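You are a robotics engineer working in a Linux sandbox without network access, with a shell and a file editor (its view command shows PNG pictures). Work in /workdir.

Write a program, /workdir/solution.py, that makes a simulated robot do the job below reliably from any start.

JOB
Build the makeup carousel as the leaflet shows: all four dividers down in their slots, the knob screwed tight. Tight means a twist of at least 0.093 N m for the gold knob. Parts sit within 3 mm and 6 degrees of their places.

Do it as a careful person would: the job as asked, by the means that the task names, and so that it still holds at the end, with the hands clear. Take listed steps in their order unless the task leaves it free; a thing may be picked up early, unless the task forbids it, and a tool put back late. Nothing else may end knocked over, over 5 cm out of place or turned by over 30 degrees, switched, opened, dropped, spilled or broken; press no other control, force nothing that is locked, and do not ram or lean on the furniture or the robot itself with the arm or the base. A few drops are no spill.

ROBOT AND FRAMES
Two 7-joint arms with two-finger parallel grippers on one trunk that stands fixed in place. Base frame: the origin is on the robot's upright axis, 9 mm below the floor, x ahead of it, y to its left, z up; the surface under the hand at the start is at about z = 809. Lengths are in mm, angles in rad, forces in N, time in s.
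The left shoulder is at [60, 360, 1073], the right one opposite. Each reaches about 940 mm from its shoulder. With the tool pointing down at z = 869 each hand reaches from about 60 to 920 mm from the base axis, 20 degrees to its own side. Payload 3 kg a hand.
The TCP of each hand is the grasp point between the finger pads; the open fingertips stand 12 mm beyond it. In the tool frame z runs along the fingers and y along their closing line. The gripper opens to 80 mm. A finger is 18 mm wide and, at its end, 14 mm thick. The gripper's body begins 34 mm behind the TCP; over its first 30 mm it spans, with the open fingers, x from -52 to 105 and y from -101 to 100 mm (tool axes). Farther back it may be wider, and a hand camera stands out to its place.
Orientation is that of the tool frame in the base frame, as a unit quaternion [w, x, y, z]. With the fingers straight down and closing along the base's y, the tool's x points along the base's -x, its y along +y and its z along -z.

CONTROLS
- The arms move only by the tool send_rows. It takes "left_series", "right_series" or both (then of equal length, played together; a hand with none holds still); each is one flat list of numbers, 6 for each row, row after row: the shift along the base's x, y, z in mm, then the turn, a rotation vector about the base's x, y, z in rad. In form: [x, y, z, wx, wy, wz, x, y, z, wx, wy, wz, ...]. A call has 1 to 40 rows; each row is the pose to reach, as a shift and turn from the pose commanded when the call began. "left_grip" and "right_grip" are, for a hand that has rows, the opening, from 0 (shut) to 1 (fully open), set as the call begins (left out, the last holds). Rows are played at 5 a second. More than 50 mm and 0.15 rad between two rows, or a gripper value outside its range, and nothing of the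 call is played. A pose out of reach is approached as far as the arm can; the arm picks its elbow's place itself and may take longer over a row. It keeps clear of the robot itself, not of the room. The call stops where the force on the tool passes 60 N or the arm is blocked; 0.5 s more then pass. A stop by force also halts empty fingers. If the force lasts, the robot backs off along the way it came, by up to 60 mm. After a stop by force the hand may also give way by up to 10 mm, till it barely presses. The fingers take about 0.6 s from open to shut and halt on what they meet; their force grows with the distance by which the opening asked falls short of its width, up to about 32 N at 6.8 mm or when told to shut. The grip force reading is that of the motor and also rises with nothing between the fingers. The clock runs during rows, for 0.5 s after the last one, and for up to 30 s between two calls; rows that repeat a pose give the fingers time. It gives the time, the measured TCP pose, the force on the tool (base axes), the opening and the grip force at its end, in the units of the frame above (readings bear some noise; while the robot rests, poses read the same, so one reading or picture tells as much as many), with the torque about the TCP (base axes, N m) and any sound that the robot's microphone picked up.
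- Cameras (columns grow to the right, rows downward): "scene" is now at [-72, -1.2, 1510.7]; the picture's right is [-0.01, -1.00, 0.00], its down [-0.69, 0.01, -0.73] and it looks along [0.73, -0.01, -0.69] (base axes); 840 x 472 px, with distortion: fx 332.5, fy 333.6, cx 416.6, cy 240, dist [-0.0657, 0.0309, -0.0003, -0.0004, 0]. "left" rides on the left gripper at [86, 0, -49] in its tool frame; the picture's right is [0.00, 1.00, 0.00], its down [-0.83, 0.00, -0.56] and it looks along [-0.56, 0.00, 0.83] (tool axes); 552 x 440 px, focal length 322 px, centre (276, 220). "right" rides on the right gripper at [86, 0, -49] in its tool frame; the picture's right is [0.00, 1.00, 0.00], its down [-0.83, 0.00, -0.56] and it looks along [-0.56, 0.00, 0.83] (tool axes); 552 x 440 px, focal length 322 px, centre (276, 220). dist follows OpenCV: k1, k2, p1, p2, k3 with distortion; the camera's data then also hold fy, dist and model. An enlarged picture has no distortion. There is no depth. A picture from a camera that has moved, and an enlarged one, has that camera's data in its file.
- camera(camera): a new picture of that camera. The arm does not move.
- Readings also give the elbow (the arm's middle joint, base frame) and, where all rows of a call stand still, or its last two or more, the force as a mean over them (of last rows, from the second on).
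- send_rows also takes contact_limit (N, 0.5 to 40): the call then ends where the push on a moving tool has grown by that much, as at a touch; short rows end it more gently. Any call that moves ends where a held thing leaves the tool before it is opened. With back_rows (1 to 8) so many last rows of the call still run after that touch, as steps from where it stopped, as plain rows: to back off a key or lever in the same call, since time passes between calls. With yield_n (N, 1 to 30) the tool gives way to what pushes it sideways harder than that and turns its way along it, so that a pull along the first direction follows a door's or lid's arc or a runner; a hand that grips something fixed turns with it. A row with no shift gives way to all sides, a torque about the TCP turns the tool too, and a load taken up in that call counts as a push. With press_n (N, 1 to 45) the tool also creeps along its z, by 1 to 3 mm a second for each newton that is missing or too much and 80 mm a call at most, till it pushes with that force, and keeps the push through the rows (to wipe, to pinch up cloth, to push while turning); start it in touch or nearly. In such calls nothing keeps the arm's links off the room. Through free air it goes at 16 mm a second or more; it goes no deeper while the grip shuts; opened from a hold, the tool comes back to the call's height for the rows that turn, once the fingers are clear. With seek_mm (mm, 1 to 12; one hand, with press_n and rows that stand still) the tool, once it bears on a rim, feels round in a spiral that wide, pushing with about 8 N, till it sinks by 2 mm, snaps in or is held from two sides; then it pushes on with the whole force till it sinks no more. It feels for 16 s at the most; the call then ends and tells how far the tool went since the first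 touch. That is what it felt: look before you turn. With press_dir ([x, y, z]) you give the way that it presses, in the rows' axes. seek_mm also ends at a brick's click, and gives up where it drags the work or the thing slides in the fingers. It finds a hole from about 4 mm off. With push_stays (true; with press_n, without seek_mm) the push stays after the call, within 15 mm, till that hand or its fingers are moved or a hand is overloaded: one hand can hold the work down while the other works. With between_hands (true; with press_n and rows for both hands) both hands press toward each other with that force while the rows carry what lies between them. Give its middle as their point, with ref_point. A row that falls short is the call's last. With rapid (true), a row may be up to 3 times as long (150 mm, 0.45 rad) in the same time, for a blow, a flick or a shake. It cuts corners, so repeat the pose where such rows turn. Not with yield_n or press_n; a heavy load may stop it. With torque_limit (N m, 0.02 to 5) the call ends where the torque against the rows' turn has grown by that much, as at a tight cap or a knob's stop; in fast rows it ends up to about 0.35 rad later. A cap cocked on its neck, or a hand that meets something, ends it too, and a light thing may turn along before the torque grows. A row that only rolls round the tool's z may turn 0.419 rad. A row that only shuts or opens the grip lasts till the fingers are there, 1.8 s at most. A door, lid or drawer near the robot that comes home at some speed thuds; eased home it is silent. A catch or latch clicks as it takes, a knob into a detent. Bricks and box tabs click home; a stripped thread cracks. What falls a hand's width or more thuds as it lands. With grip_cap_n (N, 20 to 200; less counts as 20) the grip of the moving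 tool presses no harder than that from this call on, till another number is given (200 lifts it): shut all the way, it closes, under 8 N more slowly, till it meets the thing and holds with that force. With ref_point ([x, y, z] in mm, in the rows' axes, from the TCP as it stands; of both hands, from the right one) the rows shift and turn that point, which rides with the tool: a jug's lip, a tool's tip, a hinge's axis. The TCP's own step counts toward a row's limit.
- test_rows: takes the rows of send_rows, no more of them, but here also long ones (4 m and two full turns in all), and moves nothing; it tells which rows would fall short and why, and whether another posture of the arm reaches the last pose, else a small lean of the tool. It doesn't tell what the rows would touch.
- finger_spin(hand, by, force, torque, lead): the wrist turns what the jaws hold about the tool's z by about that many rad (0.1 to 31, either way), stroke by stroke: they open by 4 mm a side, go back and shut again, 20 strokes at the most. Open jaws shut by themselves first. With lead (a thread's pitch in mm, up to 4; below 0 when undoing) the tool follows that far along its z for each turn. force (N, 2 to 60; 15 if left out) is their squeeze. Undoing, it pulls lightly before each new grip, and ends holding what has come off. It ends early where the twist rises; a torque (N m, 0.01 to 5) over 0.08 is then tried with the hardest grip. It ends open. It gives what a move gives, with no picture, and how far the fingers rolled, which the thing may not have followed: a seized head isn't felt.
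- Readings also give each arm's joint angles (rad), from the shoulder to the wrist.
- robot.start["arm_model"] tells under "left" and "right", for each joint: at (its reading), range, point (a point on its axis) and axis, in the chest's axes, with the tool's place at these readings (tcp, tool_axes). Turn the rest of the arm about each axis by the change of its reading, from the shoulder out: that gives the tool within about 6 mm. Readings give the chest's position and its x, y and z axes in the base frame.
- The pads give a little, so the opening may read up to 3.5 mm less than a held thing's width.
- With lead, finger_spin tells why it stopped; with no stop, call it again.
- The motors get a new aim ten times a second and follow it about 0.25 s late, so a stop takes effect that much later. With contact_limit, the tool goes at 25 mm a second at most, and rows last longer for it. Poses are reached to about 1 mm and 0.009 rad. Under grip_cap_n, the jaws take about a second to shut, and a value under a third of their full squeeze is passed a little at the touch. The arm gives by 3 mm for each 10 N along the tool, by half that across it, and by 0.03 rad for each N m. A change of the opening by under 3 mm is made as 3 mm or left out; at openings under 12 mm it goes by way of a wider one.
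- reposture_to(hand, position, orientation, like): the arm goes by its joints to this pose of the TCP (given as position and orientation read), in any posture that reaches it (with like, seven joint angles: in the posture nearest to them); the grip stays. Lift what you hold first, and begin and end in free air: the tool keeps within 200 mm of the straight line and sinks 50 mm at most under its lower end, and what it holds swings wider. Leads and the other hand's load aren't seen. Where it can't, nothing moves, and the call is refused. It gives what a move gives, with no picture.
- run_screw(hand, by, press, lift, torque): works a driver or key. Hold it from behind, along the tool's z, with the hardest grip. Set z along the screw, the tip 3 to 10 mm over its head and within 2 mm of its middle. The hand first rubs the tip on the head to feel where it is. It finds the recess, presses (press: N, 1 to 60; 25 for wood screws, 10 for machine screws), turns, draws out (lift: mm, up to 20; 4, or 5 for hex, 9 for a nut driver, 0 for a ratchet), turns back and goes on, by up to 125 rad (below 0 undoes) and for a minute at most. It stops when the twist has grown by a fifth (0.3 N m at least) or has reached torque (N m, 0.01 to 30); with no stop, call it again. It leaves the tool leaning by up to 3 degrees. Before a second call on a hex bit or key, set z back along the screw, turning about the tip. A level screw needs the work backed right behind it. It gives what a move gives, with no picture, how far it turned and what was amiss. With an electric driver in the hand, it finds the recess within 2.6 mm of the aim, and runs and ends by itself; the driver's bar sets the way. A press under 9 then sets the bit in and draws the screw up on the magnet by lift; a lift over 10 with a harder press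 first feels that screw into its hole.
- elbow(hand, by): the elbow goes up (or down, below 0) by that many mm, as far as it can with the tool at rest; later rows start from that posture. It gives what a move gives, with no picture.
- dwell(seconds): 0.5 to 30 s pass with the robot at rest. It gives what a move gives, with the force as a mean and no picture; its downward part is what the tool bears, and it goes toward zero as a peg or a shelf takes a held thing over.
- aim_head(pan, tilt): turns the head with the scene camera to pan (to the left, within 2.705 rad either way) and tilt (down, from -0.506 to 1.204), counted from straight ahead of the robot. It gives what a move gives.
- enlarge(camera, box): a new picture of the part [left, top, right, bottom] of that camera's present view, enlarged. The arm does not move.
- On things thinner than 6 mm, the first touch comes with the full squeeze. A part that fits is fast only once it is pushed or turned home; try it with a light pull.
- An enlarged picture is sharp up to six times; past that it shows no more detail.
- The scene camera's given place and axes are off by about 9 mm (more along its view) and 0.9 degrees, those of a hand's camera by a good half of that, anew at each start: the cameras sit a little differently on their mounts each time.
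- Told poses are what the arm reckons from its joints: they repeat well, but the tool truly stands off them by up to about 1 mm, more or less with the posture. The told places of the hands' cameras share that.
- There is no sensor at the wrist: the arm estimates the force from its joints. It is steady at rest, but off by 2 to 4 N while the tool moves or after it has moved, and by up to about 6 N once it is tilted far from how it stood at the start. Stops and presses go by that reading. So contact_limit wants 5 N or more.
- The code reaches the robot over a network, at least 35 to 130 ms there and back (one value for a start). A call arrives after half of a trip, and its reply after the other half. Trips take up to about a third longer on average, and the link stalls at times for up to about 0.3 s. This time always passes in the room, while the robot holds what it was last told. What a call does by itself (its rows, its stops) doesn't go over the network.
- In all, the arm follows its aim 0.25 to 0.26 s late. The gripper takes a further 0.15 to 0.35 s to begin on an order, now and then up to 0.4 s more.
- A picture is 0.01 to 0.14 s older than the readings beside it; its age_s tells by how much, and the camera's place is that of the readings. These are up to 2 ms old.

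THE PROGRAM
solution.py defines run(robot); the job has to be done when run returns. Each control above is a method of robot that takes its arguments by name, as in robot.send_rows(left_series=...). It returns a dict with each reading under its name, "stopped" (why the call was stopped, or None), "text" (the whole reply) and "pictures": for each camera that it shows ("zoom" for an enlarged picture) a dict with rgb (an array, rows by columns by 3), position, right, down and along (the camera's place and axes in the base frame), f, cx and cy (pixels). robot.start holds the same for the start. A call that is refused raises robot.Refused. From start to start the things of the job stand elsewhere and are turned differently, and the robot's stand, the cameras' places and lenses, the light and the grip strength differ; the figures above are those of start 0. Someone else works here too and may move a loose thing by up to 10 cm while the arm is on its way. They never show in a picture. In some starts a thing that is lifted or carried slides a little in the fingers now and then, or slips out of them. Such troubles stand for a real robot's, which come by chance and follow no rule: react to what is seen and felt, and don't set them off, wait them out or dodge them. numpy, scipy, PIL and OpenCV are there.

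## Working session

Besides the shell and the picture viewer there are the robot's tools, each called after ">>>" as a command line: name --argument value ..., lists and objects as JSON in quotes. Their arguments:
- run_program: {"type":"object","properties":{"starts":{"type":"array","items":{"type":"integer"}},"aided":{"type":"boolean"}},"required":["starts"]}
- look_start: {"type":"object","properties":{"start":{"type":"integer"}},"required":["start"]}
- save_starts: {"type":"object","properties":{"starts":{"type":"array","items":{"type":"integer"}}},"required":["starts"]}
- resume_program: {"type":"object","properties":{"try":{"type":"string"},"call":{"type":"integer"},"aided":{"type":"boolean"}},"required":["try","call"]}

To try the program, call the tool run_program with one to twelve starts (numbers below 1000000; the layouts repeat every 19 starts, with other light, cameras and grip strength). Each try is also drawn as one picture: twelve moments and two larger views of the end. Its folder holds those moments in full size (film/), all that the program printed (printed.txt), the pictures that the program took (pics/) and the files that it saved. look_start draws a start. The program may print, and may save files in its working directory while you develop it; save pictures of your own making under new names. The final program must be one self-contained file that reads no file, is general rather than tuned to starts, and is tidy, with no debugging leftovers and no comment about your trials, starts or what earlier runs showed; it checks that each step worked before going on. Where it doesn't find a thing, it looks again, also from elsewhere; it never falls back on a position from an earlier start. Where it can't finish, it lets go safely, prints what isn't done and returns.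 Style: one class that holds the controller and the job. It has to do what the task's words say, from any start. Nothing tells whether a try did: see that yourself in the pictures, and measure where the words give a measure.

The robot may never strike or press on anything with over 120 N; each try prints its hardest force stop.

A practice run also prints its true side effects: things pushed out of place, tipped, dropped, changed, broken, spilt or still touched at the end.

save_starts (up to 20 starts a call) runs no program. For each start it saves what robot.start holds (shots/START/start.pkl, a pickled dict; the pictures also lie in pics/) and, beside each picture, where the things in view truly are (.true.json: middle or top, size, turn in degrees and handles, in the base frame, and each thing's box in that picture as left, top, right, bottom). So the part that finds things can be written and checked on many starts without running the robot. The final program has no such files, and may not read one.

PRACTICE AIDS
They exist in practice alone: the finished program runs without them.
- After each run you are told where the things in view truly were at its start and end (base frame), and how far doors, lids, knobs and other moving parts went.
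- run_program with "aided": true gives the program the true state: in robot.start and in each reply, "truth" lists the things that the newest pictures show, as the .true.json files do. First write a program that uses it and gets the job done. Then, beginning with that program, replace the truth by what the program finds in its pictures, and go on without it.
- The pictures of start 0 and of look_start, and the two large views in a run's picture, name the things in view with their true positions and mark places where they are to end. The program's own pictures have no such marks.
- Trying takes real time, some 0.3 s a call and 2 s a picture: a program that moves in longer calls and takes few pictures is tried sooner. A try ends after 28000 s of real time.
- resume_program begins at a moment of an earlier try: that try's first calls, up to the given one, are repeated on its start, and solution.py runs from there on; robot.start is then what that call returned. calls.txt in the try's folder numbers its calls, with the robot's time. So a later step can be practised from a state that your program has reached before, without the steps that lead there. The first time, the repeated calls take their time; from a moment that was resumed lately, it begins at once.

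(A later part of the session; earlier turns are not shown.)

```bash
cd /workdir; wc -l dev/p*.py; cat dev/p1_head.py
```

```text
  315 dev/p1_head.py
  302 dev/p2_see.py
  179 dev/p3_arm.py
  197 dev/p4_find.py
  151 dev/p5_plan.py
  277 dev/p6_job.py
   30 dev/prof.py
 1451 total
"""Builds the makeup carousel: bearing, large tray, four dividers, spacer, small tray, plate, knob.

Lengths are in mm, angles in rad, poses are 4 x 4 matrices. A part's frame has its origin in the
middle of its underside and z up. The kit's shapes are given at nominal size; its true size and all
places are measured by fitting the shapes' edges to the pictures.
"""
import itertools
from types import SimpleNamespace

import cv2
import numpy as np
from scipy.optimize import least_squares
from scipy.spatial import cKDTree
from scipy.spatial.distance import cdist
from scipy.spatial.transform import Rotation

PI = np.pi
SIDE = {"left": 1, "right": -1}
OTHER = {"left": "right", "right": "left"}

# Round parts: half of the cross-section as (radius, height), and the circles that show as edges.
PROFILE = {
    "foot": [(0, 0), (57.5, 0), (57.5, 9.7), (54.5, 12.6), (6.6, 12.6), (6.6, 150.4), (4.7, 152.3),
             (3.7, 152.3), (3.7, 162.5), (2.8, 163.6), (0, 163.6)],
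    "bearing": [(7.2, 0), (23.1, 0), (23.1, 8.2), (22.2, 8.8), (8.7, 8.8), (7.2, 7.3)],
    "large tray": [(7.2, 0), (76.6, 0), (76.6, 26.4), (73.2, 26.4), (73.2, 3), (13.4, 3), (13.4, 46.7),
                   (12.7, 47.4), (8, 47.4), (7.2, 46.7)],
    "spacer": [(7.2, 0), (11.5, 0), (11.5, 38.4), (8.7, 38.6), (7.2, 37.1)],
    "small tray": [(7.2, 0), (53.8, 0), (53.8, 19.1), (50.2, 19.1), (50.2, 3), (13.4, 3), (13.4, 26.4),
                   (12.7, 27.1), (8, 27.1), (7.2, 26.4)],
    "plate": [(7.2, 0), (49.8, 0), (49.8, 3.6), (13.4, 3.8), (13.4, 15.1), (8, 15.4), (7.2, 14.5)],
    "knob": [(4, 0), (10.5, 0), (10.5, 15.4), (15.4, 15.4), (15.4, 26.8), (10.5, 30.7), (0, 30.7),
             (0, 12), (4, 12)],
}
CIRCLES = {
    "foot": [(57.5, 9.7), (57.5, 0.5), (2.8, 163.6)],
    "bearing": [(23.1, 8.2), (23.1, 5.3), (7.2, 7.3)],
    "large tray": [(76.6, 26.4), (73.2, 26), (76.6, 0.5), (13.4, 46.7), (7.2, 46.7)],
    "spacer": [(11.5, 38.4), (7.2, 37.1), (11.5, 0.2), (7.2, 0.2)],
    "small tray": [(53.8, 19.1), (50.2, 18.8), (53.8, 0.5), (13.4, 26.4), (7.2, 26.4)],
    "plate": [(49.8, 3.6), (49.8, 0.3), (13.4, 15.1), (7.2, 14.5)],
    "knob": [(15.4, 26.8), (10.5, 30.7), (15.4, 15.4), (10.5, 0.2), (4, 0.2)],
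}
COLOUR = {"foot": "white", "bearing": "grey", "large tray": "white", "spacer": "gold", "small tray": "white",
          "plate": "pink", "knob": "gold", "divider": "pink", "board": "slate"}
SLATE = (89, 80, 80)
HEIGHT = {kind: max(z for _, z in profile) for kind, profile in PROFILE.items()}
ORDER = ["foot", "bearing", "large tray", *["divider"] * 4, "spacer", "small tray", "plate", "knob"]
# Height of each part's underside over the foot's underside in the finished carousel.
SEAT = {"bearing": 12.6, "large tray": 21.4, "divider": 25.5, "spacer": 69.2, "small tray": 107.9,
        "plate": 135.0, "knob": 152.3}
DIVIDER = [(-28, 0), (28, 0), (29, 2), (29, 36), (24, 44), (-24, 44), (-29, 36), (-29, 2)]  # x, z
SLOT_RADIUS = 43.3
# Angles by which the parts that can fall over are tipped on a level top, and anywhere else.
RESTING = {"divider": (0, PI / 2), "spacer": (0, PI / 2), "knob": (0, 1.26, PI / 2, PI)}
TUMBLED = {"divider": (np.linspace(0, 1.4, 7), np.linspace(0, PI, 15)), "spacer": (np.linspace(0, PI / 2, 8),),
           "knob": (np.linspace(0, PI, 15),)}
# Where round parts are held: the pads' lowest level, their middle, their highest level, and the width.
HOLDS = {"bearing": [(0.5, 5, 60, 46.2)], "large tray": [(38.4, 44, 99, 26.8)], "small tray": [(6, 21, 60, 26.8)],
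         "plate": [(4.8, 11, 60, 26.8)], "spacer": [(0, 30, 60, 23), (-9, 8, 60, 23)],
         "knob": [(0, 22, 60, 30.8), (-30, 7, 14.4, 21)]}
# Parts that go far down the rod are held at a lean, so that the rod passes beside the palm.
LEAN = {"bearing": -0.72, "large tray": -0.72, "spacer": -0.72}
PITCH, TORQUE = 1.25, 0.15  # of the knob's thread; N m, well over what counts as tight
TOLERANCE, ATTEMPTS = 2.6, 10
LIKELY, SURE = 0.6, 0.68  # scores of a match between a shape and pictures

# The board in its own frame, whose origin is the middle of its top, and the room that is kept clear
# behind it. Boxes are (x from, x to, y from, y to, z from, z to).
BOARD = (112, 410.5, 7.5)  # half depth, half length, thickness
STANDS = [(-57.5 + 46 * i, 335) for i in range(4)]
RAILS = [(x + side - 3.5, x + side + 3.5, y - 24, y + 24, 0, 11) for x, y in STANDS for side in (-5.3, 5.3)]
KEEP_CLEAR = [(150, 215, -335, -255, 0, 95), (150, 185, 245, 315, 0, 80), (160, 240, -560, -335, 0, 30),
              (280, 280, -760, 760, 0, 350)]
LEAFLET = ((112, 215, 0), (305, 215, 270))  # lower and upper left corner

# The hand in its tool frame.
HAND_BOXES = [(-15, 15, -98, 98, -44, -34), (-21, 21, -104, 104, -100, -44), (-52, -29, -20, 20, -80, -37),
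              (76, 106, -13, 13, -72, -38), (62, 78, -7, 7, -78, -60), (48, 62, -7, 7, -84, -67),
              (21, 48, -7, 7, -96, -73), (-40, 40, -40, 40, -150, -100), (-50, 50, -50, 50, -270, -150)]
FINGER_BOXES = [(-8.7, 8.7, 0, 14.3, -5.5, 12.4), (-10, 10, 8.5, 21, -19, -5.5), (-11, 11, 12, 27, -34, -19)]
FINGER_EDGES = [((6.4, 41, 11.4), (6.4, 52, 11.4)), ((8.75, 49.5, -5), (8.75, 49.5, 8.5)),
                ((8.75, 54.3, -5), (8.75, 54.3, 8.5)), ((8, 48.5, -5.5), (-8, 48.5, -5.5)),
                ((-8.6, 40.5, -5.5), (-8.6, 47.5, -5.5)), ((-8.7, 40, -5), (-8.7, 40, 0.5))]
SHOULDER = (60, 360, 1073)
ARM_LENGTH, ARM_RADIUS, WRIST_OFFSET, WRIST_BACK = 711, 62, 88, 207


class CarouselBuilder:
    """The controller of the arms and cameras, and the job."""

    def __init__(self, robot):
        self.robot = robot
        self.state = dict(robot.start)
        self.scale = 1.0
        self.shapes = {kind: self.make_shape(kind) for kind in [*COLOUR, "ribs", "fingers"]}
        self.camera_error = {camera: np.eye(4) for camera in ("left", "right", "scene")}
        self.tint = {camera: self.hues(np.array(SLATE)) for camera in self.camera_error}
        self.mount = {}
        self.board, *self.parts = [SimpleNamespace(kind=kind, pose=np.eye(4), seen=False, fitted=False, hand=None,
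                                                   grip=None, width=0, tried=[]) for kind in ["board", *ORDER]]
        self.foot, self.tray = self.parts[0], self.parts[2]
        self.fixtures = np.zeros((0, 3))
        self.held = None
        self.rest_joints = {}
        self.tight = False

    # ---------------------------------------------------------------- geometry

    @staticmethod
    def shift(x=0.0, y=0.0, z=0.0):
        pose = np.eye(4)
        pose[:3, 3] = x, y, z
        return pose

    @staticmethod
    def turn(x=0.0, y=0.0, z=0.0):
        pose = np.eye(4)
        pose[:3, :3] = cv2.Rodrigues(np.array([x, y, z], float))[0]
        return pose

    @staticmethod
    def rotvec(pose):
        return Rotation.from_matrix(pose[:3, :3]).as_rotvec()

    @staticmethod
    def outward(pose, points):
        """Points given in a pose's frame, in the frame that the pose is given in."""
        return np.asarray(points) @ pose[:3, :3].T + pose[:3, 3]

    @staticmethod
    def inward(pose, points):
        return (np.asarray(points) - pose[:3, 3]) @ pose[:3, :3]

    @staticmethod
    def unit(vectors):
        return vectors / (np.linalg.norm(vectors, axis=-1, keepdims=True) + 1e-12)

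    @staticmethod
    def wrap(angle, period=2 * PI):
        return (angle + period / 2) % period - period / 2

    @staticmethod
    def grid(*axes):
        return np.stack(np.meshgrid(*axes, indexing="ij"), -1).reshape(-1, len(axes)).astype(float)

    @staticmethod
    def around(count):
        return np.arange(count) * 2 * PI / count

    def swing(self, axis):
        """The least turn that takes straight up to this axis."""
        sideways = np.array([-axis[1], axis[0] + 1e-9, 0])
        return self.turn(*self.unit(sideways) * np.arccos(np.clip(axis[2], -1, 1)))

    def yaw(self, pose):
        level = self.swing(pose[:3, 2]).T @ pose
        return np.arctan2(level[1, 0], level[0, 0])

    def tool(self, yaw=0.0, lean=0.0):
        """Fingers down, the camera looking toward yaw; a lean above 0 lowers the camera's side."""
        return self.turn(z=yaw) @ self.turn(y=PI - lean)

    def apart(self, a, b):
        """Distance and angle between two poses."""
        return np.linalg.norm(a[:3, 3] - b[:3, 3]), np.linalg.norm(self.rotvec(a[:3, :3].T @ b[:3, :3]))

    # ---------------------------------------------------------------- shapes

    def along_lines(self, lines, spacing):
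        """Points with their tangents, as rows of six numbers."""
        rows = [np.zeros((0, 6))]
        for a, b in np.array(lines, float).reshape(-1, 2, 3):
            count = max(1, round(np.linalg.norm(b - a) / spacing))
            points = a + np.outer((np.arange(count) + 0.5) / count, b - a)
            rows.append(np.c_[points, np.tile(self.unit(b - a), (count, 1))])
        return np.vstack(rows)

    def along_circle(self, radius, z):
        angle = self.around(int(14 + 0.8 * radius))
        cos, sin = np.cos(angle), np.sin(angle)
        return np.c_[radius * cos, radius * sin, z + 0 * cos, -sin, cos, 0 * cos]

    @staticmethod
    def board_outline():
        x, y, _ = BOARD
        return [((side, -y, 0), (side, y, 0)) for side in (-x, x)] + [((-x, end, 0), (x, end, 0)) for end in (-y, y)]

    def make_shape(self, kind):
        """A thing's sharp edges, its round walls, points on its skin, and what it fills."""
        shape = SimpleNamespace(walls=[], skin=np.zeros((0, 3)), section=None, boxes=[])
        if kind in PROFILE:
            profile = np.array(PROFILE[kind])
            sides = list(zip(profile, np.roll(profile, -1, 0)))
            shape.edges = np.vstack([self.along_circle(*circle) for circle in CIRCLES[kind]])
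            shape.walls = [(a[0], a[1], b[1]) for a, b in sides if a[0] == b[0] and b[1] > a[1] + 5]
            rings = self.along_lines([((*a, 0), (*b, 0)) for a, b in sides if a[0] + b[0] > 0], 4)
            shape.skin = np.array([(r * np.cos(a), r * np.sin(a), z) for r, z in rings[:, :2]
                                   for a in self.around(int(4 + 1.4 * r))])
            section = cv2.fillPoly(np.zeros((700, 340), np.uint8), [np.rint(profile * 4 + (0, 4)).astype(np.int32)], 1)
            shape.section = cv2.erode(section, np.ones((5, 5), np.uint8)) > 0
        elif kind == "divider":
            corners = list(zip(DIVIDER, DIVIDER[1:] + DIVIDER[:1]))
            shape.edges = self.along_lines([((a[0], y, a[1]), (b[0], y, b[1])) for a, b in corners
                                            for y in (-1.3, 1.3)], 2.5)
            shape.skin = np.vstack([self.grid(np.linspace(-25, 25, 17), (-1.3, 1.3), np.linspace(3, 40, 13)),
                                    shape.edges[::2, :3]])
            shape.boxes = [(-28.7, 28.7, -1.1, 1.1, 0.3, 36), (-24, 24, -1.1, 1.1, 36, 43.7)]
        elif kind == "ribs":
            lines = [line for end, root, top in ((66.5, 73, 25.5), (18.7, 13.4, 36.5)) for y in (-4.9, -2, 2, 4.9)
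                     for line in (((end, y, 6), (end, y, top)), ((end, y, top), (root, y, top)))]
            shape.edges = np.vstack([self.along_lines(self.outward(self.turn(z=a), lines), 2) for a in self.around(4)])
            shape.section = self.make_shape("large tray").section
            for a, y, (near, far, top) in itertools.product(self.around(4), (-3.45, 3.45),
                                                            ((66.8, 74, 26), (12, 18.4, 37))):
                ends = self.outward(self.turn(z=a), [(near, y - 1.2, 0), (far, y + 1.2, top)])
                shape.boxes.append(np.sort(ends, 0).T.ravel())
        elif kind == "board":
            x, y, _ = BOARD
            outline = self.board_outline()
            shape.edges = np.vstack([self.along_lines(outline[:2], 24), self.along_lines(outline[2:], 9)])
            shape.skin = self.grid((12 - x, -60, x - 12), np.linspace(12 - y, y - 12, 16), [0])
            shape.boxes = RAILS
        else:
            shape.edges = self.along_lines([FINGER_EDGES, np.multiply(FINGER_EDGES, (1, -1, 1))], 1.5)
        return shape

    def size(self, kind):
        return 1.0 if kind == "fingers" else self.scale

    def skin(self, kind, pose):
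        return self.outward(pose, self.shapes[kind].skin * self.scale)

    def middle(self, kind, pose):
        return self.outward(pose, (0, 0, HEIGHT.get(kind, 44) * self.scale / 2))

    def radius(self, kind):
        """Radius of a ball round a thing's middle that holds it."""
        outline = np.array(PROFILE.get(kind, DIVIDER if kind == "divider" else [(BOARD[1], 0)]))
        return np.hypot(outline[:, 0], outline[:, 1] - outline[:, 1].max() / 2).max() * self.scale

    def box_points(self, boxes, spacing):
        return np.vstack([self.grid(*[np.linspace(a, b, 1 + int(np.ceil((b - a) / spacing)))
                                      for a, b in np.reshape(box, (3, 2))]) for box in boxes])

    @staticmethod
    def box_distance(boxes, points):
        """Distance from each point to the nearest box; below 0 inside."""
        nearest = np.full(points.shape[:-1], np.inf)
        for box in np.asarray(boxes, float):
            beyond = np.maximum(box[::2] - points, points - box[1::2])
            inside = np.minimum(beyond.max(-1), 0)
            nearest = np.minimum(nearest, np.linalg.norm(np.maximum(beyond, 0), axis=-1) + inside)
        return nearest

    @staticmethod
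    def boxes_hide(boxes, points, eye):
        boxes = np.array(boxes, float).reshape(-1, 1, 3, 2)
        crossings = np.sort((boxes - points[..., None]) / (eye - points + 1e-9)[..., None], -1)
        return (np.maximum(crossings[..., 0].max(-1), 0) < np.minimum(crossings[..., 1].min(-1), 0.7)).any(0)

    def ball_hides(self, centre, radius, points, eye):
        rays, lengths = self.unit(points - eye), np.linalg.norm(points - eye, axis=1)
        nearest = eye + rays * np.clip(rays @ (centre - eye), 0, lengths)[:, None]
        return np.linalg.norm(nearest - centre, axis=1) < radius

    def hides(self, kind, points, eye):
        """Which points a shape hides from an eye; all in the shape's own frame."""
        shape = self.shapes[kind]
        hidden = self.boxes_hide(shape.boxes, points, eye)
        if shape.section is not None:
            rays = points[:, None] + self.unit(eye - points)[:, None] * np.r_[1:8, 8:190:2.5][:, None]
            rows = np.clip(rays[..., 2] * 4 + 4.5, 0, 699).astype(int)
            columns = np.clip(np.hypot(rays[..., 0], rays[..., 1]) * 4 + 0.5, 0, 339).astype(int)
            hidden |= shape.section[rows, columns].any(1)
        return hidden

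    @staticmethod
    def finger_boxes(opening):
        boxes = np.add(FINGER_BOXES, (0, 0, opening / 2, opening / 2, 0, 0))
        return np.vstack([boxes, boxes[:, [0, 1, 3, 2, 4, 5]] * (1, 1, -1, -1, 1, 1)])

    def covered(self, points, picture, cover):
        """Which points lie behind the arms or the given things in a picture."""
        eye = picture.pose[:3, 3]
        hidden = np.zeros(len(points), bool)
        for hand, (pose, opening) in picture.hands.items():
            boxes = [*HAND_BOXES, *self.finger_boxes(opening)]
            hidden |= self.boxes_hide(boxes, self.inward(pose, points), self.inward(pose, eye))
            for centre in self.forearm(hand, pose):
                hidden |= self.ball_hides(centre, ARM_RADIUS, points, eye)
        for thing in cover:
            pose = picture.hands[thing.hand][0] @ thing.grip if thing.hand else thing.pose
            behind = self.ball_hides(self.middle(thing.kind, pose), self.radius(thing.kind), points, eye) & ~hidden
            if behind.any():
                hidden[behind] = self.hides(thing.kind, self.inward(pose, points[behind]) / self.scale,
                                            self.inward(pose, eye) / self.scale)
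        return hidden

    def appearance(self, kind, pose, picture, cover=None):
        """Edge points, their tangents and skin points that a picture should show of a thing at a pose."""
        shape, size = self.shapes[kind], self.size(kind)
        eye = self.inward(pose, picture.pose[:3, 3]) / size
        bearing, off_axis = np.arctan2(eye[1], eye[0]), np.hypot(eye[0], eye[1])
        flanks = [[(r * np.cos(a), r * np.sin(a), z) for z in heights] for r, *heights in shape.walls
                  if off_axis > 1.3 * r for a in bearing + np.arccos(r / off_axis) * np.array([-1, 1])]
        edges = np.vstack([shape.edges, self.along_lines(flanks, 3)])
        local = np.vstack([edges[:, :3], shape.skin[::1 + len(shape.skin) // 70]])
        points = self.outward(pose, local * size)
        shown = ~self.hides(kind, local, eye)
        if cover is not None:
            shown &= ~self.covered(points, picture, cover)
        count = len(edges)
        return points[:count][shown[:count]], edges[shown[:count], 3:] @ pose[:3, :3].T, points[count:][shown[count:]]
```

```bash
cd /workdir; cat dev/p3_arm.py
```

```text
    # ---------------------------------------------------------------- arms

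    def call(self, control, **arguments):
        """Runs a control that moves the robot; tells why it stopped early, if it did."""
        reply = getattr(self.robot, control)(**arguments)
        self.state.update(reply)
        part = self.held
        if part:
            part.pose = self.pose(part.hand) @ part.grip
            if self.opening(part.hand) < 0.72 * part.width - 0.5:
                self.held, part.hand, part.seen = None, None, False
                raise RuntimeError("it slipped out of the fingers")
        return reply["stopped"]

    def pose(self, hand):
        w, x, y, z = self.state[hand + "_orientation"]
        return self.shift(*self.state[hand + "_position"]) @ self.turn(*Rotation.from_quat([x, y, z, w]).as_rotvec())

    def opening(self, hand):
        return self.state[hand + "_opening"]

    @staticmethod
    def shoulder(hand):
        return np.multiply(SHOULDER, (1, SIDE[hand], 1))

    def slack_yaw(self, hand, point):
        """The tool's yaw at a point with the last joint in the middle of its range."""
        x, y, _ = point - self.shoulder(hand)
        return np.arctan2(y, x) - SIDE[hand] * PI / 4

    def forearm(self, hand, pose):
        """Points along the forearm, from the wrist on, with the tool at a pose."""
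        flange = self.outward(pose, (0, 0, -WRIST_BACK))
        back = self.shoulder(hand) + (0, 0, 100) - flange
        wrist = flange + WRIST_OFFSET * self.unit(back - (back @ pose[:3, 2]) * pose[:3, 2])
        bend = np.sqrt(max(0, (ARM_LENGTH + 8) ** 2 - np.sum((self.shoulder(hand) - wrist) ** 2)))
        return wrist + np.outer((0, 70, 140, 210), self.unit(self.shoulder(hand) + (0, 0, 0.8 * bend) - wrist))

    def strain(self, hand, pose):
        """How awkward a pose is for an arm; from 1 on it is out of reach."""
        stretch = np.linalg.norm(self.forearm(hand, pose)[0] - self.shoulder(hand))
        twist = self.unfold(hand, pose)[5] - self.slack_yaw(hand, pose[:3, 3])
        return max((stretch / ARM_LENGTH) ** 16, (twist / 2.45) ** 6)

    def unfold(self, hand, pose):
        """A tool pose as place, swing and yaw; the yaw is the one that the last joint's range holds."""
        upright, slack = pose @ self.turn(y=PI), self.slack_yaw(hand, pose[:3, 3])
        swing = self.rotvec(self.swing(upright[:3, 2]))
        return np.r_[pose[:3, 3], swing[:2], slack + self.wrap(self.yaw(upright) - slack)]

    def fold(self, values):
        return self.shift(*values[:3]) @ self.turn(*values[3:5]) @ self.tool(values[5])

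    def leg(self, hand, start, goal, step):
        """Poses from after a start to a goal, a step apart at most."""
        a, b = self.unfold(hand, start), self.unfold(hand, goal)
        turning = np.linalg.norm((b - a)[3:5]) + abs(b - a)[5]
        count = max(np.linalg.norm((b - a)[:3]) / step, turning / (min(0.13, step / 100) if step < 50 else 0.7))
        return [self.fold(values) for values in np.linspace(a, b, int(count) + 2)[1:]]

    def rows(self, hand, poses):
        now, rows = self.pose(hand), [np.zeros(6)]
        for pose in poses:
            turn = self.rotvec(pose[:3, :3] @ now[:3, :3].T)
            turn = min(turn, turn - 2 * PI * self.unit(turn), key=lambda way: np.linalg.norm(way - rows[-1][3:]))
            rows.append(np.r_[(pose - now)[:3, 3], turn])
        return np.ravel(rows[1:]).tolist()

    def in_reach(self, hand, goals):
        """Asks the robot whether a hand can go through these poses."""
        poses = [pose for a, b in zip([self.pose(hand), *goals], goals) for pose in self.leg(hand, a, b, 300)]
        return "every row is in reach" in self.robot.test_rows(**{hand + "_series": self.rows(hand, poses)})["text"]

    def follow(self, goals, step=35.0, **options):
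        """Moves the hands through their lists of goals; tells why it stopped early, if it did."""
        return self.play({hand: [pose for a, b in zip([self.pose(hand), *poses], poses)
                                 for pose in [*self.leg(hand, a, b, step), b]]
                          for hand, poses in goals.items()}, **options)

    def play(self, paths, **options):
        """Sends the hands' poses as rows."""
        count = max(map(len, paths.values()))
        for chunk in np.array_split(np.arange(count), 1 + count // 40):
            series = {hand + "_series": self.rows(hand, [path[min(i, len(path) - 1)] for i in chunk])
                      for hand, path in paths.items()}
            stopped = self.call("send_rows", **series, **options)
            if stopped:
                return stopped
        return None

    def move(self, hand, *goals, step=35.0):
        stopped = self.follow({hand: goals}, min(step, 25.0) if self.held else step)
        if np.any(np.greater(self.apart(self.pose(hand), goals[-1]), (7, 0.07))):
            raise RuntimeError(f"the {hand} hand did not get there: {stopped or 'out of reach'}")

    def settle(self, hand, goal):
        """Brings a hand to a pose nearby as exactly as it goes."""
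        for _ in range(3):
            if np.any(np.greater(self.apart(self.pose(hand), goal), (0.6, 0.008))):
                self.move(hand, goal, step=8)

    def feel(self, hand, goal, force=9, step=4.0):
        """Goes slowly toward a pose till the hand meets something; tells how far short it ended."""
        self.follow({hand: [goal]}, step, contact_limit=force)
        return self.apart(self.pose(hand), goal)[0]

    def set_opening(self, hand, opening):
        self.call("send_rows", **{hand + "_series": [0.0] * 6, hand + "_grip": float(min(opening / 80, 1))})

    # ---------------------------------------------------------------- room to move

    def others(self, *left_out):
        """The board and the parts whose places are known, but for the given ones."""
        return [self.board, *[part for part in self.parts if part.seen and not any(part is out for out in left_out)]]

    def ground(self, point):
        """Height of the board, or of the counter, under a point."""
        on_board = np.all(abs(self.inward(self.board.pose, point)[:2]) < np.multiply(BOARD[:2], self.scale))
        return self.board.pose[2, 3] - (0 if on_board else BOARD[2] * self.scale)

    def hand_skin(self, pose, opening):
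        return self.outward(pose, np.vstack([self.box_points(HAND_BOXES, 12), self.box_points(self.finger_boxes(opening), 4)]))

    def obstacles(self, hand, *left_out):
        """Points on all that a hand has to keep clear of, but for the given parts."""
        skins = [self.skin(part.kind, part.pose) for part in self.others(*left_out)[1:] if part.hand != hand]
        return np.vstack([self.fixtures, self.hand_skin(self.pose(OTHER[hand]), self.opening(OTHER[hand])), *skins])

    def gap(self, pose, opening, points):
        """Room between points and a hand at a pose, up to 30; the hand's body wants more than its fingers."""
        local = self.inward(pose, points)
        local = local[(abs(local - (27, 0, -130)) < (110, 135, 175)).all(1)]
        return min(self.box_distance(self.finger_boxes(opening), local[local[:, 2] > -65]).min(initial=30),
                   self.box_distance(HAND_BOXES, local[local[:, 2] < 0]).min(initial=33) - 3)

    def clearance(self, hand, pose, opening, points):
        """Room round a hand and its forearm at a pose; only the fingers may come down to the ground."""
        forearm, ground = self.forearm(hand, pose), self.board.pose[2, 3]
        return min(self.gap(pose, opening, points), cdist(forearm, points).min() - ARM_RADIUS,
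                   forearm[0, 2] - ARM_RADIUS - 20 - ground,
                   self.outward(pose, self.box_points(HAND_BOXES, 999))[:, 2].min() - 3 - ground)

    def route(self, hand, goal, margin=10):
        """The lowest way on which a hand and its load get over a goal, or None."""
        start, points = self.pose(hand), self.obstacles(hand)
        load = self.box_points(self.finger_boxes(self.opening(hand)), 999)
        if self.held and self.held.hand == hand:
            load = np.vstack([load, self.skin(self.held.kind, self.held.grip)[::3]])
        tree = cKDTree(points)

        def free(pose):
            carried = self.outward(pose, load)
            return (carried[:, 2].min() > self.board.pose[2, 3] + margin
                    and tree.query(carried, distance_upper_bound=margin)[0].min() > margin
                    and self.clearance(hand, pose, self.opening(hand), points) > margin)

        for height in np.arange(min(start[2, 3], goal[2, 3]), self.board.pose[2, 3] + 400, 15):
            way = [self.shift(z=max(0, height - pose[2, 3])) @ pose for pose in (start, goal)]
            if free(way[0]) and all(free(pose) for pose in self.leg(hand, *way, 18)[::-1]):
                return way
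        return None

    def travel(self, hand, goal):
        """Moves a hand to a pose that it can come down on from above."""
        way = self.route(hand, goal)
        if way is None:
            raise RuntimeError(f"the {hand} hand has no free way there")
        self.move(hand, *way, goal)

    def park(self, hand):
        """Takes an empty hand to where it waits, in an easy posture."""
        lookout = self.lookout(hand)
        if self.apart(self.pose(hand), lookout)[0] > 10:
            self.follow({hand: [*(self.route(hand, lookout) or [self.shift(z=150) @ self.pose(hand)]), lookout]})
        if abs(np.subtract(self.state[hand + "_joint angles"], self.rest_joints[hand])).max() > 0.3:
            x, y, z, w = Rotation.from_matrix(lookout[:3, :3]).as_quat().tolist()
            self.call("reposture_to", hand=hand, position=lookout[:3, 3].tolist(), orientation=[w, x, y, z],
                      like=self.rest_joints[hand])
```

```bash
cd /workdir; cat dev/p4_find.py dev/p5_plan.py
```

```text
    # ---------------------------------------------------------------- finding things

    def viewpoint(self, hand, point, yaw, distance, lean=0.15):
        """The tool pose from which a hand's camera has a point in the middle of its picture."""
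        return self.shift(*point) @ self.tool(yaw, lean) @ self.shift(*-self.outward(self.mount[hand], (0, 0, distance)))

    def find_board(self, pictures):
        """Finds the board roughly, and takes its colour as each camera's reference."""
        guesses = [self.shift(*self.gaze_point()) @ self.turn(z=yaw) for yaw in np.linspace(-0.4, 0.4, 33)]
        guesses = self.search("board", guesses, (220, 260, 0), pictures[:1], 9, count=4, cover=())
        score, self.board.pose = self.best_fit("board", guesses, pictures, (20, 20, 15, 0, 0, 0.03), first=16)
        if score < 0.35:
            raise RuntimeError("the work board is not to be seen")
        samples = {camera: [] for camera in self.tint}
        for picture in pictures:
            pixels = self.project(picture, self.appearance("board", self.board.pose, picture, ())[2]).astype(int)
            columns, rows = pixels[((pixels >= 0) & (pixels < picture.rgb.shape[1::-1])).all(1)].T
            samples[picture.camera].extend(self.hues(cv2.blur(picture.rgb, (5, 5))[rows, columns]))
            picture.cache.clear()
        self.tint.update({camera: np.median(hues, 0) for camera, hues in samples.items() if hues})

    def gauge(self, pictures, first=4.0):
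        """Measures the kit's size and the board's height by the foot and the large tray."""
        scales, start = [], self.scale
        for part in (self.tray, self.foot):
            self.scale = start
            part.pose = self.fit(part.kind, part.pose, pictures, (3, 3, 3, 0, 0, 0), first=first, sizing=0.03)
            part.seen = self.score(part.kind, part.pose, pictures) > LIKELY
            scales += [self.scale] * int(part.seen)
        if not self.foot.seen:
            raise RuntimeError("the foot is not to be seen")
        self.scale = np.mean(scales)
        self.foot.pose = self.fit("foot", self.foot.pose, pictures, (3, 3, 3, 0, 0, 0), first=1.5)
        self.board.pose[2, 3] += self.foot.pose[2, 3] - self.ground(self.foot.pose[:3, 3])

    def leaflet(self):
        lower, upper = np.array(LEAFLET, float)
        edge = np.linspace(lower, upper, 20)
        return self.outward(self.board.pose, np.linspace(edge, edge * (1, -1, 1), 25).reshape(-1, 3))

    def map_fixtures(self):
        rim = self.along_lines(self.board_outline(), 4)[:, :3] - (0, 0, 4)
        fixed = [self.box_points(RAILS, 4) * self.scale, rim * self.scale, self.box_points(KEEP_CLEAR, 18)]
        self.fixtures = np.vstack([self.outward(self.board.pose, np.vstack(fixed)), self.leaflet()])

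    def survey(self):
        """Calibrates the cameras, then finds the board and the foot."""
        pictures = self.calibration_pictures()
        self.calibrate(pictures)
        self.rest_joints = {hand: list(self.state[hand + "_joint angles"]) for hand in SIDE}
        pictures = [self.look("scene", self.gaze_point(), 340), *pictures[2:-2]]
        self.find_board(pictures)
        for part in (self.tray, self.foot):
            guesses = self.search(part.kind, [self.board.pose], (160, 480, 0), pictures[:1], 5, count=3)
            guesses = [self.search(part.kind, [guess], (20, 12, 16), pictures, 4)[0] for guess in guesses]
            part.pose = self.best_fit(part.kind, guesses, pictures, (8, 8, 8, 0, 0, 0))[1]
        self.gauge(pictures)
        turned = [self.board.pose @ self.turn(z=yaw) for yaw in np.linspace(-0.03, 0.03, 11)]
        guess = self.search("board", turned, (20, 40, 0), pictures, 3)[0]
        self.board.pose = self.fit("board", guess, pictures, (5, 5, 0, 0, 0, 0.01))
        self.map_fixtures()
        for divider, stand in zip(self.parts[3:], STANDS):
            divider.pose = self.board.pose @ self.shift(*np.multiply(stand, self.scale)) @ self.turn(z=PI / 2)
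            divider.seen = True
        middle = self.outward(self.foot.pose, (0, 0, 70))
        pictures = [self.look("scene", middle, 130)]
        for hand, side in SIDE.items():
            for yaw in (0.3, 1.5):
                self.travel(hand, self.viewpoint(hand, middle, -side * yaw, 260, lean=0.1))
                pictures.append(self.look(hand, middle, 125))
            self.park(hand)
        self.gauge(pictures, first=2.5)
        self.foot.fitted = True

    def confirm(self, part, guesses, pictures, freedom, least=LIKELY, **how):
        """Takes the guess that fits best as a part's pose, if it is good enough and no other part is there."""
        cover = self.others(part)
        twins = [self.middle(other.kind, other.pose) for other in cover if other.kind == part.kind]
        guesses = [guess for guess in guesses
                   if all(np.linalg.norm(self.middle(part.kind, guess) - twin) > 12 for twin in twins)]
        score, pose = self.best_fit(part.kind, guesses, pictures, freedom, cover, **how)
        if score > least:
            part.pose = pose
        return score > least

    def find_stack(self):
        """Measures where the carousel stands and how its large tray is turned; gives the pictures."""
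        anchor = self.tray if self.tray.fitted else self.foot
        middle, before, level = self.outward(self.foot.pose, (0, 0, 85)), anchor.pose, (3, 3, 0, 0, 0, 0)
        pictures = self.look_all(middle, 115)
        if not self.confirm(anchor, [anchor.pose], pictures, level):
            pictures = self.look_all(middle, 230)
            guesses = self.search(anchor.kind, [anchor.pose], (140, 140, 0), pictures, 3, count=4)
            if not self.confirm(anchor, guesses, pictures, level, least=0.5):
                raise RuntimeError("the carousel is not to be seen")
        moved = self.shift(*(anchor.pose - before)[:3, 3])
        for part in self.parts:
            if part.fitted and part is not anchor:
                part.pose = moved @ part.pose
        if anchor is self.tray:
            self.turn_tray_to(self.fit_ribs(self.tray.pose, pictures, self.others(self.tray)))
            self.foot.pose = self.fit("foot", self.foot.pose, pictures, (1, 1, 0, 0, 0, 0), self.others(self.foot), first=1.5)
        return pictures

    def turn_tray_to(self, pose):
        """Notes a new pose of the large tray, and of the dividers that stand in it."""
        change = pose @ np.linalg.inv(self.tray.pose)
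        for part in self.parts[2:7]:
            if part.fitted:
                part.pose = change @ part.pose

    def attitudes(self, kind, tips, rolls=(0,)):
        """Poses of a part about its middle, tipped by each of the angles toward every side."""
        centred = self.shift(*-self.middle(kind, np.eye(4)))
        return [self.turn(z=yaw) @ self.turn(x=tip) @ self.turn(y=roll) @ centred for tip in tips for roll in rolls
                for yaw in self.around(40 if kind == "divider" else 1 + int(27 * abs(np.sin(tip))))]

    def unexplained(self, part, pictures):
        """The pictures without the known parts of a part's colour."""
        alike = [self.skin(other.kind, other.pose) for other in self.others(part) if COLOUR[other.kind] == COLOUR[part.kind]]
        return [self.painted_over(picture, alike) for picture in pictures]

    def candidates(self, part, pictures):
        """Likely poses of a part at rest on the board or beside it."""
        poses = [self.board.pose @ self.shift(z=-self.skin(part.kind, pose)[:, 2].min()) @ pose
                 for pose in self.attitudes(part.kind, RESTING.get(part.kind, [0]))]
        return self.search(part.kind, poses, (190, 560, 0), self.unexplained(part, pictures), 2.0, count=8,
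                           most=500 if len(poses) > 1 else None)

    def take_stock(self):
        """Finds the loose parts anew with the head's camera; gives its pictures."""
        pictures = [self.look("scene", self.outward(self.board.pose, (10, y, 10)), 140) for y in (-350, 0, 340)]
        loose = [part for part in self.parts if not part.fitted]
        for part in loose:
            before = part.pose
            part.seen = part.seen and self.confirm(part, [part.pose], pictures, (3, 3, 0, 0, 0, 0.03), least=0.55)
            if self.apart(before, part.pose)[0] < 3:
                part.pose = before
        for part in loose:
            part.seen = part.seen or self.confirm(part, self.candidates(part, pictures), pictures,
                                                  (3, 3, 0, 0.05, 0.05, 0.1), least=SURE)
        return pictures

    def hunt(self, part, pictures):
        """Looks for a part from close by, however it lies: at likely places first, then all along the board."""
        spots = [self.middle(part.kind, pose) for pose in self.candidates(part, pictures)[:3]]
        spots += [self.foot.pose[:3, 3], *self.outward(self.board.pose, self.grid([20], np.linspace(480, -480, 7), [0]))]
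        poses = self.attitudes(part.kind, *TUMBLED.get(part.kind, [(0, 0.15, 0.3, 0.45, 0.6)]))
        visited = [np.zeros(3)]
        for spot in spots:
            spot = np.r_[spot[:2], self.board.pose[2, 3] + 35]
            hand = "left" if spot[1] > 0 else "right"
            if cdist([spot], visited).min() < 50:
                continue
            visited.append(spot)
            views = [self.look("scene", spot, 110)]
            for yaw in (-0.7, 0.7):
                yaw += self.slack_yaw(hand, spot) + SIDE[hand] * 0.5
                self.travel(hand, self.viewpoint(hand, spot, yaw, 280, lean=0))
                views.append(self.look(hand, spot, 120))
            guesses = self.search(part.kind, [self.shift(*spot) @ pose for pose in poses], (114, 114, 39),
                                  self.unexplained(part, views), 3, count=10, most=300 if part.kind in TUMBLED else 5000)
            part.seen = self.confirm(part, guesses, views, (4, 4, 4, 0.15, 0.15, 0.15), least=SURE)
            self.park(hand)
            if part.seen:
                return
        raise RuntimeError("it is not to be seen")

    def sight(self, hand, part):
        """Measures a part with the camera of the hand that is about to take it."""
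        kind = part.kind
        pictures = [self.look(hand, self.middle(kind, part.pose), self.radius(kind) + 16)]
        guesses = [part.pose, *self.search(kind, [part.pose], (15, 15, 9), pictures, 1.5, count=2, cover=self.others(part))]
        if not self.confirm(part, guesses, pictures, (4, 4, 4, 0.05, 0.05, 0.05), least=0.55, first=2.5):
            part.seen = bool(part.hand)
            raise RuntimeError("it is no longer where it was")
        middle = self.middle(kind, part.pose)
        up = part.pose[:3, :3] @ self.unit(np.rint(0.55 * part.pose[2, :3]))
        level = self.shift(*middle) @ self.swing(up).T @ self.shift(*-middle) @ part.pose
        level[2, 3] += self.ground(middle) - self.skin(kind, level)[:, 2].min()
        if np.all(np.less(self.apart(level, part.pose), (3, 0.05))):
            part.pose = self.fit(kind, level, pictures, (3, 3, 0.3, 0, 0, 0.03), self.others(part), first=1.5)
        if part is self.tray:
            part.pose = self.fit_ribs(part.pose, pictures, ())

    def measure_grip(self, part):
        """Measures how a part sits in the fingers."""
        hand, kind = part.hand, part.kind
        pictures = [self.look(hand, self.middle(kind, part.pose), self.radius(kind) + 14)]
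        pads = pictures[0].hands[hand][0]
        pivoted = [pads @ self.turn(y=angle) @ part.grip for angle in np.linspace(-0.6, 0.6, 17)]
        guesses = self.search(kind, pivoted, (14, 0, 14), pictures, 1.0, count=3, cover=(), axes=pads)
        if not self.confirm(part, [pads @ part.grip, *guesses], pictures, (2, 0.3, 2, 0.01, 0.05, 0.01), least=0.5,
                            frame=pads, first=2.5):
            raise RuntimeError("it does not sit well in the fingers")
        part.grip = np.linalg.inv(pads) @ part.pose

    # ---------------------------------------------------------------- grasps

    def symmetries(self, kind):
        """Changes of a part's pose that leave it as it is."""
        spins = [self.turn(z=angle) for angle in self.around({"divider": 2, "large tray": 4}.get(kind, 24))]
        flip = self.shift(z=HEIGHT.get(kind, 0) * self.scale) @ self.turn(x=PI)
        return spins + [flip @ spin for spin in spins if kind in ("bearing", "spacer")]

    def round_grasps(self, kind):
        """The pads go across a round stretch of the part, and the hand leans about their line."""
        grasps = []
        for index, (low, middle, high, width) in enumerate(np.multiply(HOLDS[kind], self.scale)):
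            for lean in 0.24 * (np.arange(-13, 14) if kind in TUMBLED else np.arange(-3, 4)):
                extent = 8.9 * abs(np.cos(lean)) + 8.7 * abs(np.sin(lean))
                pads = self.shift(z=np.clip(middle, low + extent, high - extent))
                pose = pads @ self.tool(PI / 4, lean) @ self.shift(z=-3.5)
                final = index == 0 and abs(lean) < (0.1 if kind == "knob" else 0.8)
                cost = abs(lean - LEAN.get(kind, 0)) * (1.5 if kind in LEAN else 0.5) if final else 0.2 * index
                grasps.append(SimpleNamespace(pose=pose, width=width, final=final, cost=cost))
        return grasps

    def divider_grasps(self):
        """By the faces from any side, or by two edges from the front."""
        half, top = np.max(DIVIDER, 0) * self.scale
        faces = [(-15, top - 3, 0.3, 0), (-15, top - 3, 0.6, 0.5), (-12, top - 3, 0, 0.8)]
        grasps = [SimpleNamespace(pose=self.shift(x, 0, z) @ self.tool(0, lean), width=2.6, final=True, cost=cost)
                  for x, z, lean, cost in faces]
        for lean in self.around(12):
            x, z = np.clip(40 * np.array([-np.sin(lean), np.cos(lean)]), (2 - half, 2 - top / 2), (half - 2, top / 2 - 2))
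            grasps.append(SimpleNamespace(pose=self.shift(x, 0, top / 2 + z) @ self.tool(0, lean), width=2.6,
                                          final=False, cost=0))
        front = self.shift(0, -2, top / 2) @ self.turn(x=-PI / 2)
        for quarter, offset, lean in itertools.product(range(4), (-11, 0, 11), (0, -0.25, 0.25)):
            tips = front @ self.turn(z=quarter * PI / 2) @ self.shift(offset, 0, 8.7 * abs(np.sin(lean)))
            grasps.append(SimpleNamespace(pose=tips @ self.tool(0, lean) @ self.shift(z=-12.4), final=False,
                                          width=2 * half if quarter % 2 else top, cost=0.2 + 4 * abs(lean)))
        return grasps

    def grasps(self, kind):
        """Ways to hold a part: the tool's pose in its frame, the width, whether it can be fitted so, a cost."""
        return self.divider_grasps() if kind == "divider" else self.round_grasps(kind)

    def seats(self, kind):
        """The poses in which a part may sit in the carousel."""
        if kind != "divider":
            return [self.foot.pose @ self.shift(z=SEAT[kind] * self.scale) @ self.turn(z=a) for a in self.around(36)]
        slot = self.shift(-SLOT_RADIUS * self.scale, 0, (SEAT[kind] - SEAT["large tray"]) * self.scale)
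        slots = [self.tray.pose @ self.turn(z=angle) @ slot for angle in self.around(4)]
        return [slot for slot in slots if all(self.apart(slot, part.pose)[0] > 20 for part in self.parts if part.fitted)]

    def entry(self, kind):
        """How far over its seat a part is still clear of the rod or the slot."""
        return (HEIGHT["large tray"] + 4 if kind == "divider" else HEIGHT["foot"] - SEAT[kind] + 6) * self.scale

    def seat_strain(self, hand, kind, seat, hold):
        return max(self.strain(hand, seat @ self.shift(z=z) @ hold) for z in (0, self.entry(kind) + 8))

    def backed_off(self, pose, distance):
        """A tool pose moved as nearly upward as the pads allow."""
        return self.shift(*distance * self.unit(np.array([0, 0, 1]) - pose[2, 1] * pose[:3, 1])) @ pose

    def can_take(self, part, choice):
        """Whether a hand has room to come down on a part."""
        pose = part.pose @ choice.symmetry @ choice.grasp.pose
        tips = self.outward(pose, self.box_points(self.finger_boxes(choice.opening), 999))
        points = self.obstacles(choice.hand, part)
        return (tips[:, 2].min() > self.ground(pose[:3, 3]) - 2.5
                and self.gap(pose, choice.opening, self.skin(part.kind, part.pose)) > 0.3
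                and all(self.clearance(choice.hand, self.backed_off(pose, height), choice.opening, points) > choice.margin
                        for height in (0, 10, 20, 40, 60, 90, 120)))

    def takers(self, kind, hold, width):
        """Ways for the other hand to take a held part so that it can be fitted, the roomiest first."""
        giver, found = self.hand_skin(hold, width + 8), []
        for grasp in self.grasps(kind):
            for symmetry in self.symmetries(kind)[::1 if kind == "divider" else 6] * int(grasp.final):
                pose = symmetry @ grasp.pose
                gap = min(self.gap(pose @ self.shift(z=-back), grasp.width + 12, giver) for back in (0, 15, 40))
                if gap > 2.5 and pose[:3, 2] @ hold[:3, 2] < 0.1:
                    found.append(SimpleNamespace(grasp=grasp, symmetry=symmetry, opening=grasp.width + 12,
                                                 cost=0.3 * grasp.cost + 3 / gap))
        return sorted(found, key=lambda taker: taker.cost)

    def choices(self, part, grasp, extra):
        """The ways within reach to take a part by one grasp, with their costs."""
        found = []
        for hand in SIDE:
            fitting = min(self.seat_strain(hand, part.kind, seat, grasp.pose) for seat in self.seats(part.kind)) if grasp.final else 0
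            for symmetry in self.symmetries(part.kind):
                pose = part.pose @ symmetry @ grasp.pose
                strain = max(self.strain(hand, self.backed_off(pose, z)) for z in (0, 60)) if pose[2, 2] < -0.55 else 1
                if strain < 1:
                    cost = extra + grasp.cost + strain + (fitting if fitting < 1 else 3)
                    cost += sum(0.4 for tried in part.tried if np.all(np.less(self.apart(tried, pose), (8, 0.3))))
                    found += [SimpleNamespace(hand=hand, grasp=grasp, symmetry=symmetry, opening=grasp.width + play,
                                              margin=margin, cost=cost + price)
                              for play, margin, price in ((16, 5, 0), (7, 1.5, 0.7))]
        return found

    def choose(self, part):
        """The best way to take a part: ready to be fitted, else to be handed over, else to be put elsewhere."""
        for purpose in ("fit", "hand over", "move"):
            choices = []
            for grasp in self.grasps(part.kind):
                if grasp.final == (purpose == "fit"):
                    takers = self.takers(part.kind, grasp.pose, grasp.width) if purpose == "hand over" else []
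                    if takers or purpose != "hand over":
                        choices += self.choices(part, grasp, takers[0].cost if takers else 0)
            for choice in sorted(choices, key=lambda choice: choice.cost):
                pose = part.pose @ choice.symmetry @ choice.grasp.pose
                if self.can_take(part, choice) and self.in_reach(choice.hand, [self.backed_off(pose, 60), pose]):
                    return choice
        raise RuntimeError("no hand can get at it")

    def meeting(self, part, taker):
        """A pose of the held part, over the board, in which both hands get at it."""
        giver, holds = part.hand, {part.hand: np.linalg.inv(part.grip), OTHER[part.hand]: taker.symmetry @ taker.grasp.pose}
        leftward = self.unit(holds["right"][:3, 2] - holds["left"][:3, 2])
        across = self.turn(x=-PI / 2) @ self.swing(leftward).T @ self.shift(*-self.middle(part.kind, np.eye(4)))
        options = []
        for roll, spot in itertools.product(self.around(24), self.grid([-30], np.linspace(-270, 270, 7), range(90, 330, 40))):
            pose = self.shift(*self.outward(self.board.pose, spot)) @ self.turn(y=roll) @ across
            fingers = [(pose @ hold)[:3, 2] for hold in holds.values()]
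            if all(z < 0.1 and x > -0.4 for x, _, z in fingers):
                strain = max(self.strain(hand, pose @ hold) for hand, hold in holds.items())
                over_stack = np.linalg.norm((pose - self.foot.pose)[:2, 3]) < 120
                options += [(strain + spot[2] / 300 + abs(pose[1, 3]) / 600 + over_stack, pose)] * int(strain < 1)
        points = self.obstacles(giver)
        for _, pose in sorted(options, key=lambda option: option[0]):
            ways = {hand: [pose @ hold @ self.shift(z=-70), pose @ hold] for hand, hold in holds.items()}
            if (all(self.clearance(hand, goal, 60, points) > 20 for hand in SIDE for goal in ways[hand])
                    and all(self.in_reach(hand, ways[hand]) for hand in SIDE)):
                return pose
        return None

    def free_place(self, part):
        """A pose on the board, in reach of both hands if it may be, in which the held part can be put down."""
        hand, hold, points = part.hand, np.linalg.inv(part.grip), self.obstacles(part.hand)
        up = max(np.vstack([np.eye(3), -np.eye(3)]), key=lambda axis: 0.3 * axis[2] - axis @ hold[:3, 2])
        lying = self.swing(up).T @ self.shift(*-self.middle(part.kind, np.eye(4)))
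        lying[2, 3] -= self.skin(part.kind, lying)[:, 2].min()
        spots = self.outward(self.board.pose, self.grid(range(-70, 51, 20), range(-340, 281, 20), [0]))
        room = cKDTree(points[points[:, 2] < spots[0, 2] + 100, :2]).query(spots[:, :2])[0] - self.radius(part.kind)
        far = cdist(spots, [self.shoulder(side) for side in SIDE]).max(1)
        for index in np.argsort(far - 2 * np.minimum(room, 40)):
            poses = [self.shift(*spots[index]) @ self.turn(z=yaw) @ lying for yaw in self.around(12) if room[index] > 8]
            for pose in sorted(poses, key=lambda pose: self.strain(hand, pose @ hold)):
                if self.strain(hand, pose @ hold) < 1 and self.clearance(hand, pose @ hold, part.width + 12, points) > 5:
                    return pose
        raise RuntimeError("there is no room to put it down")
```

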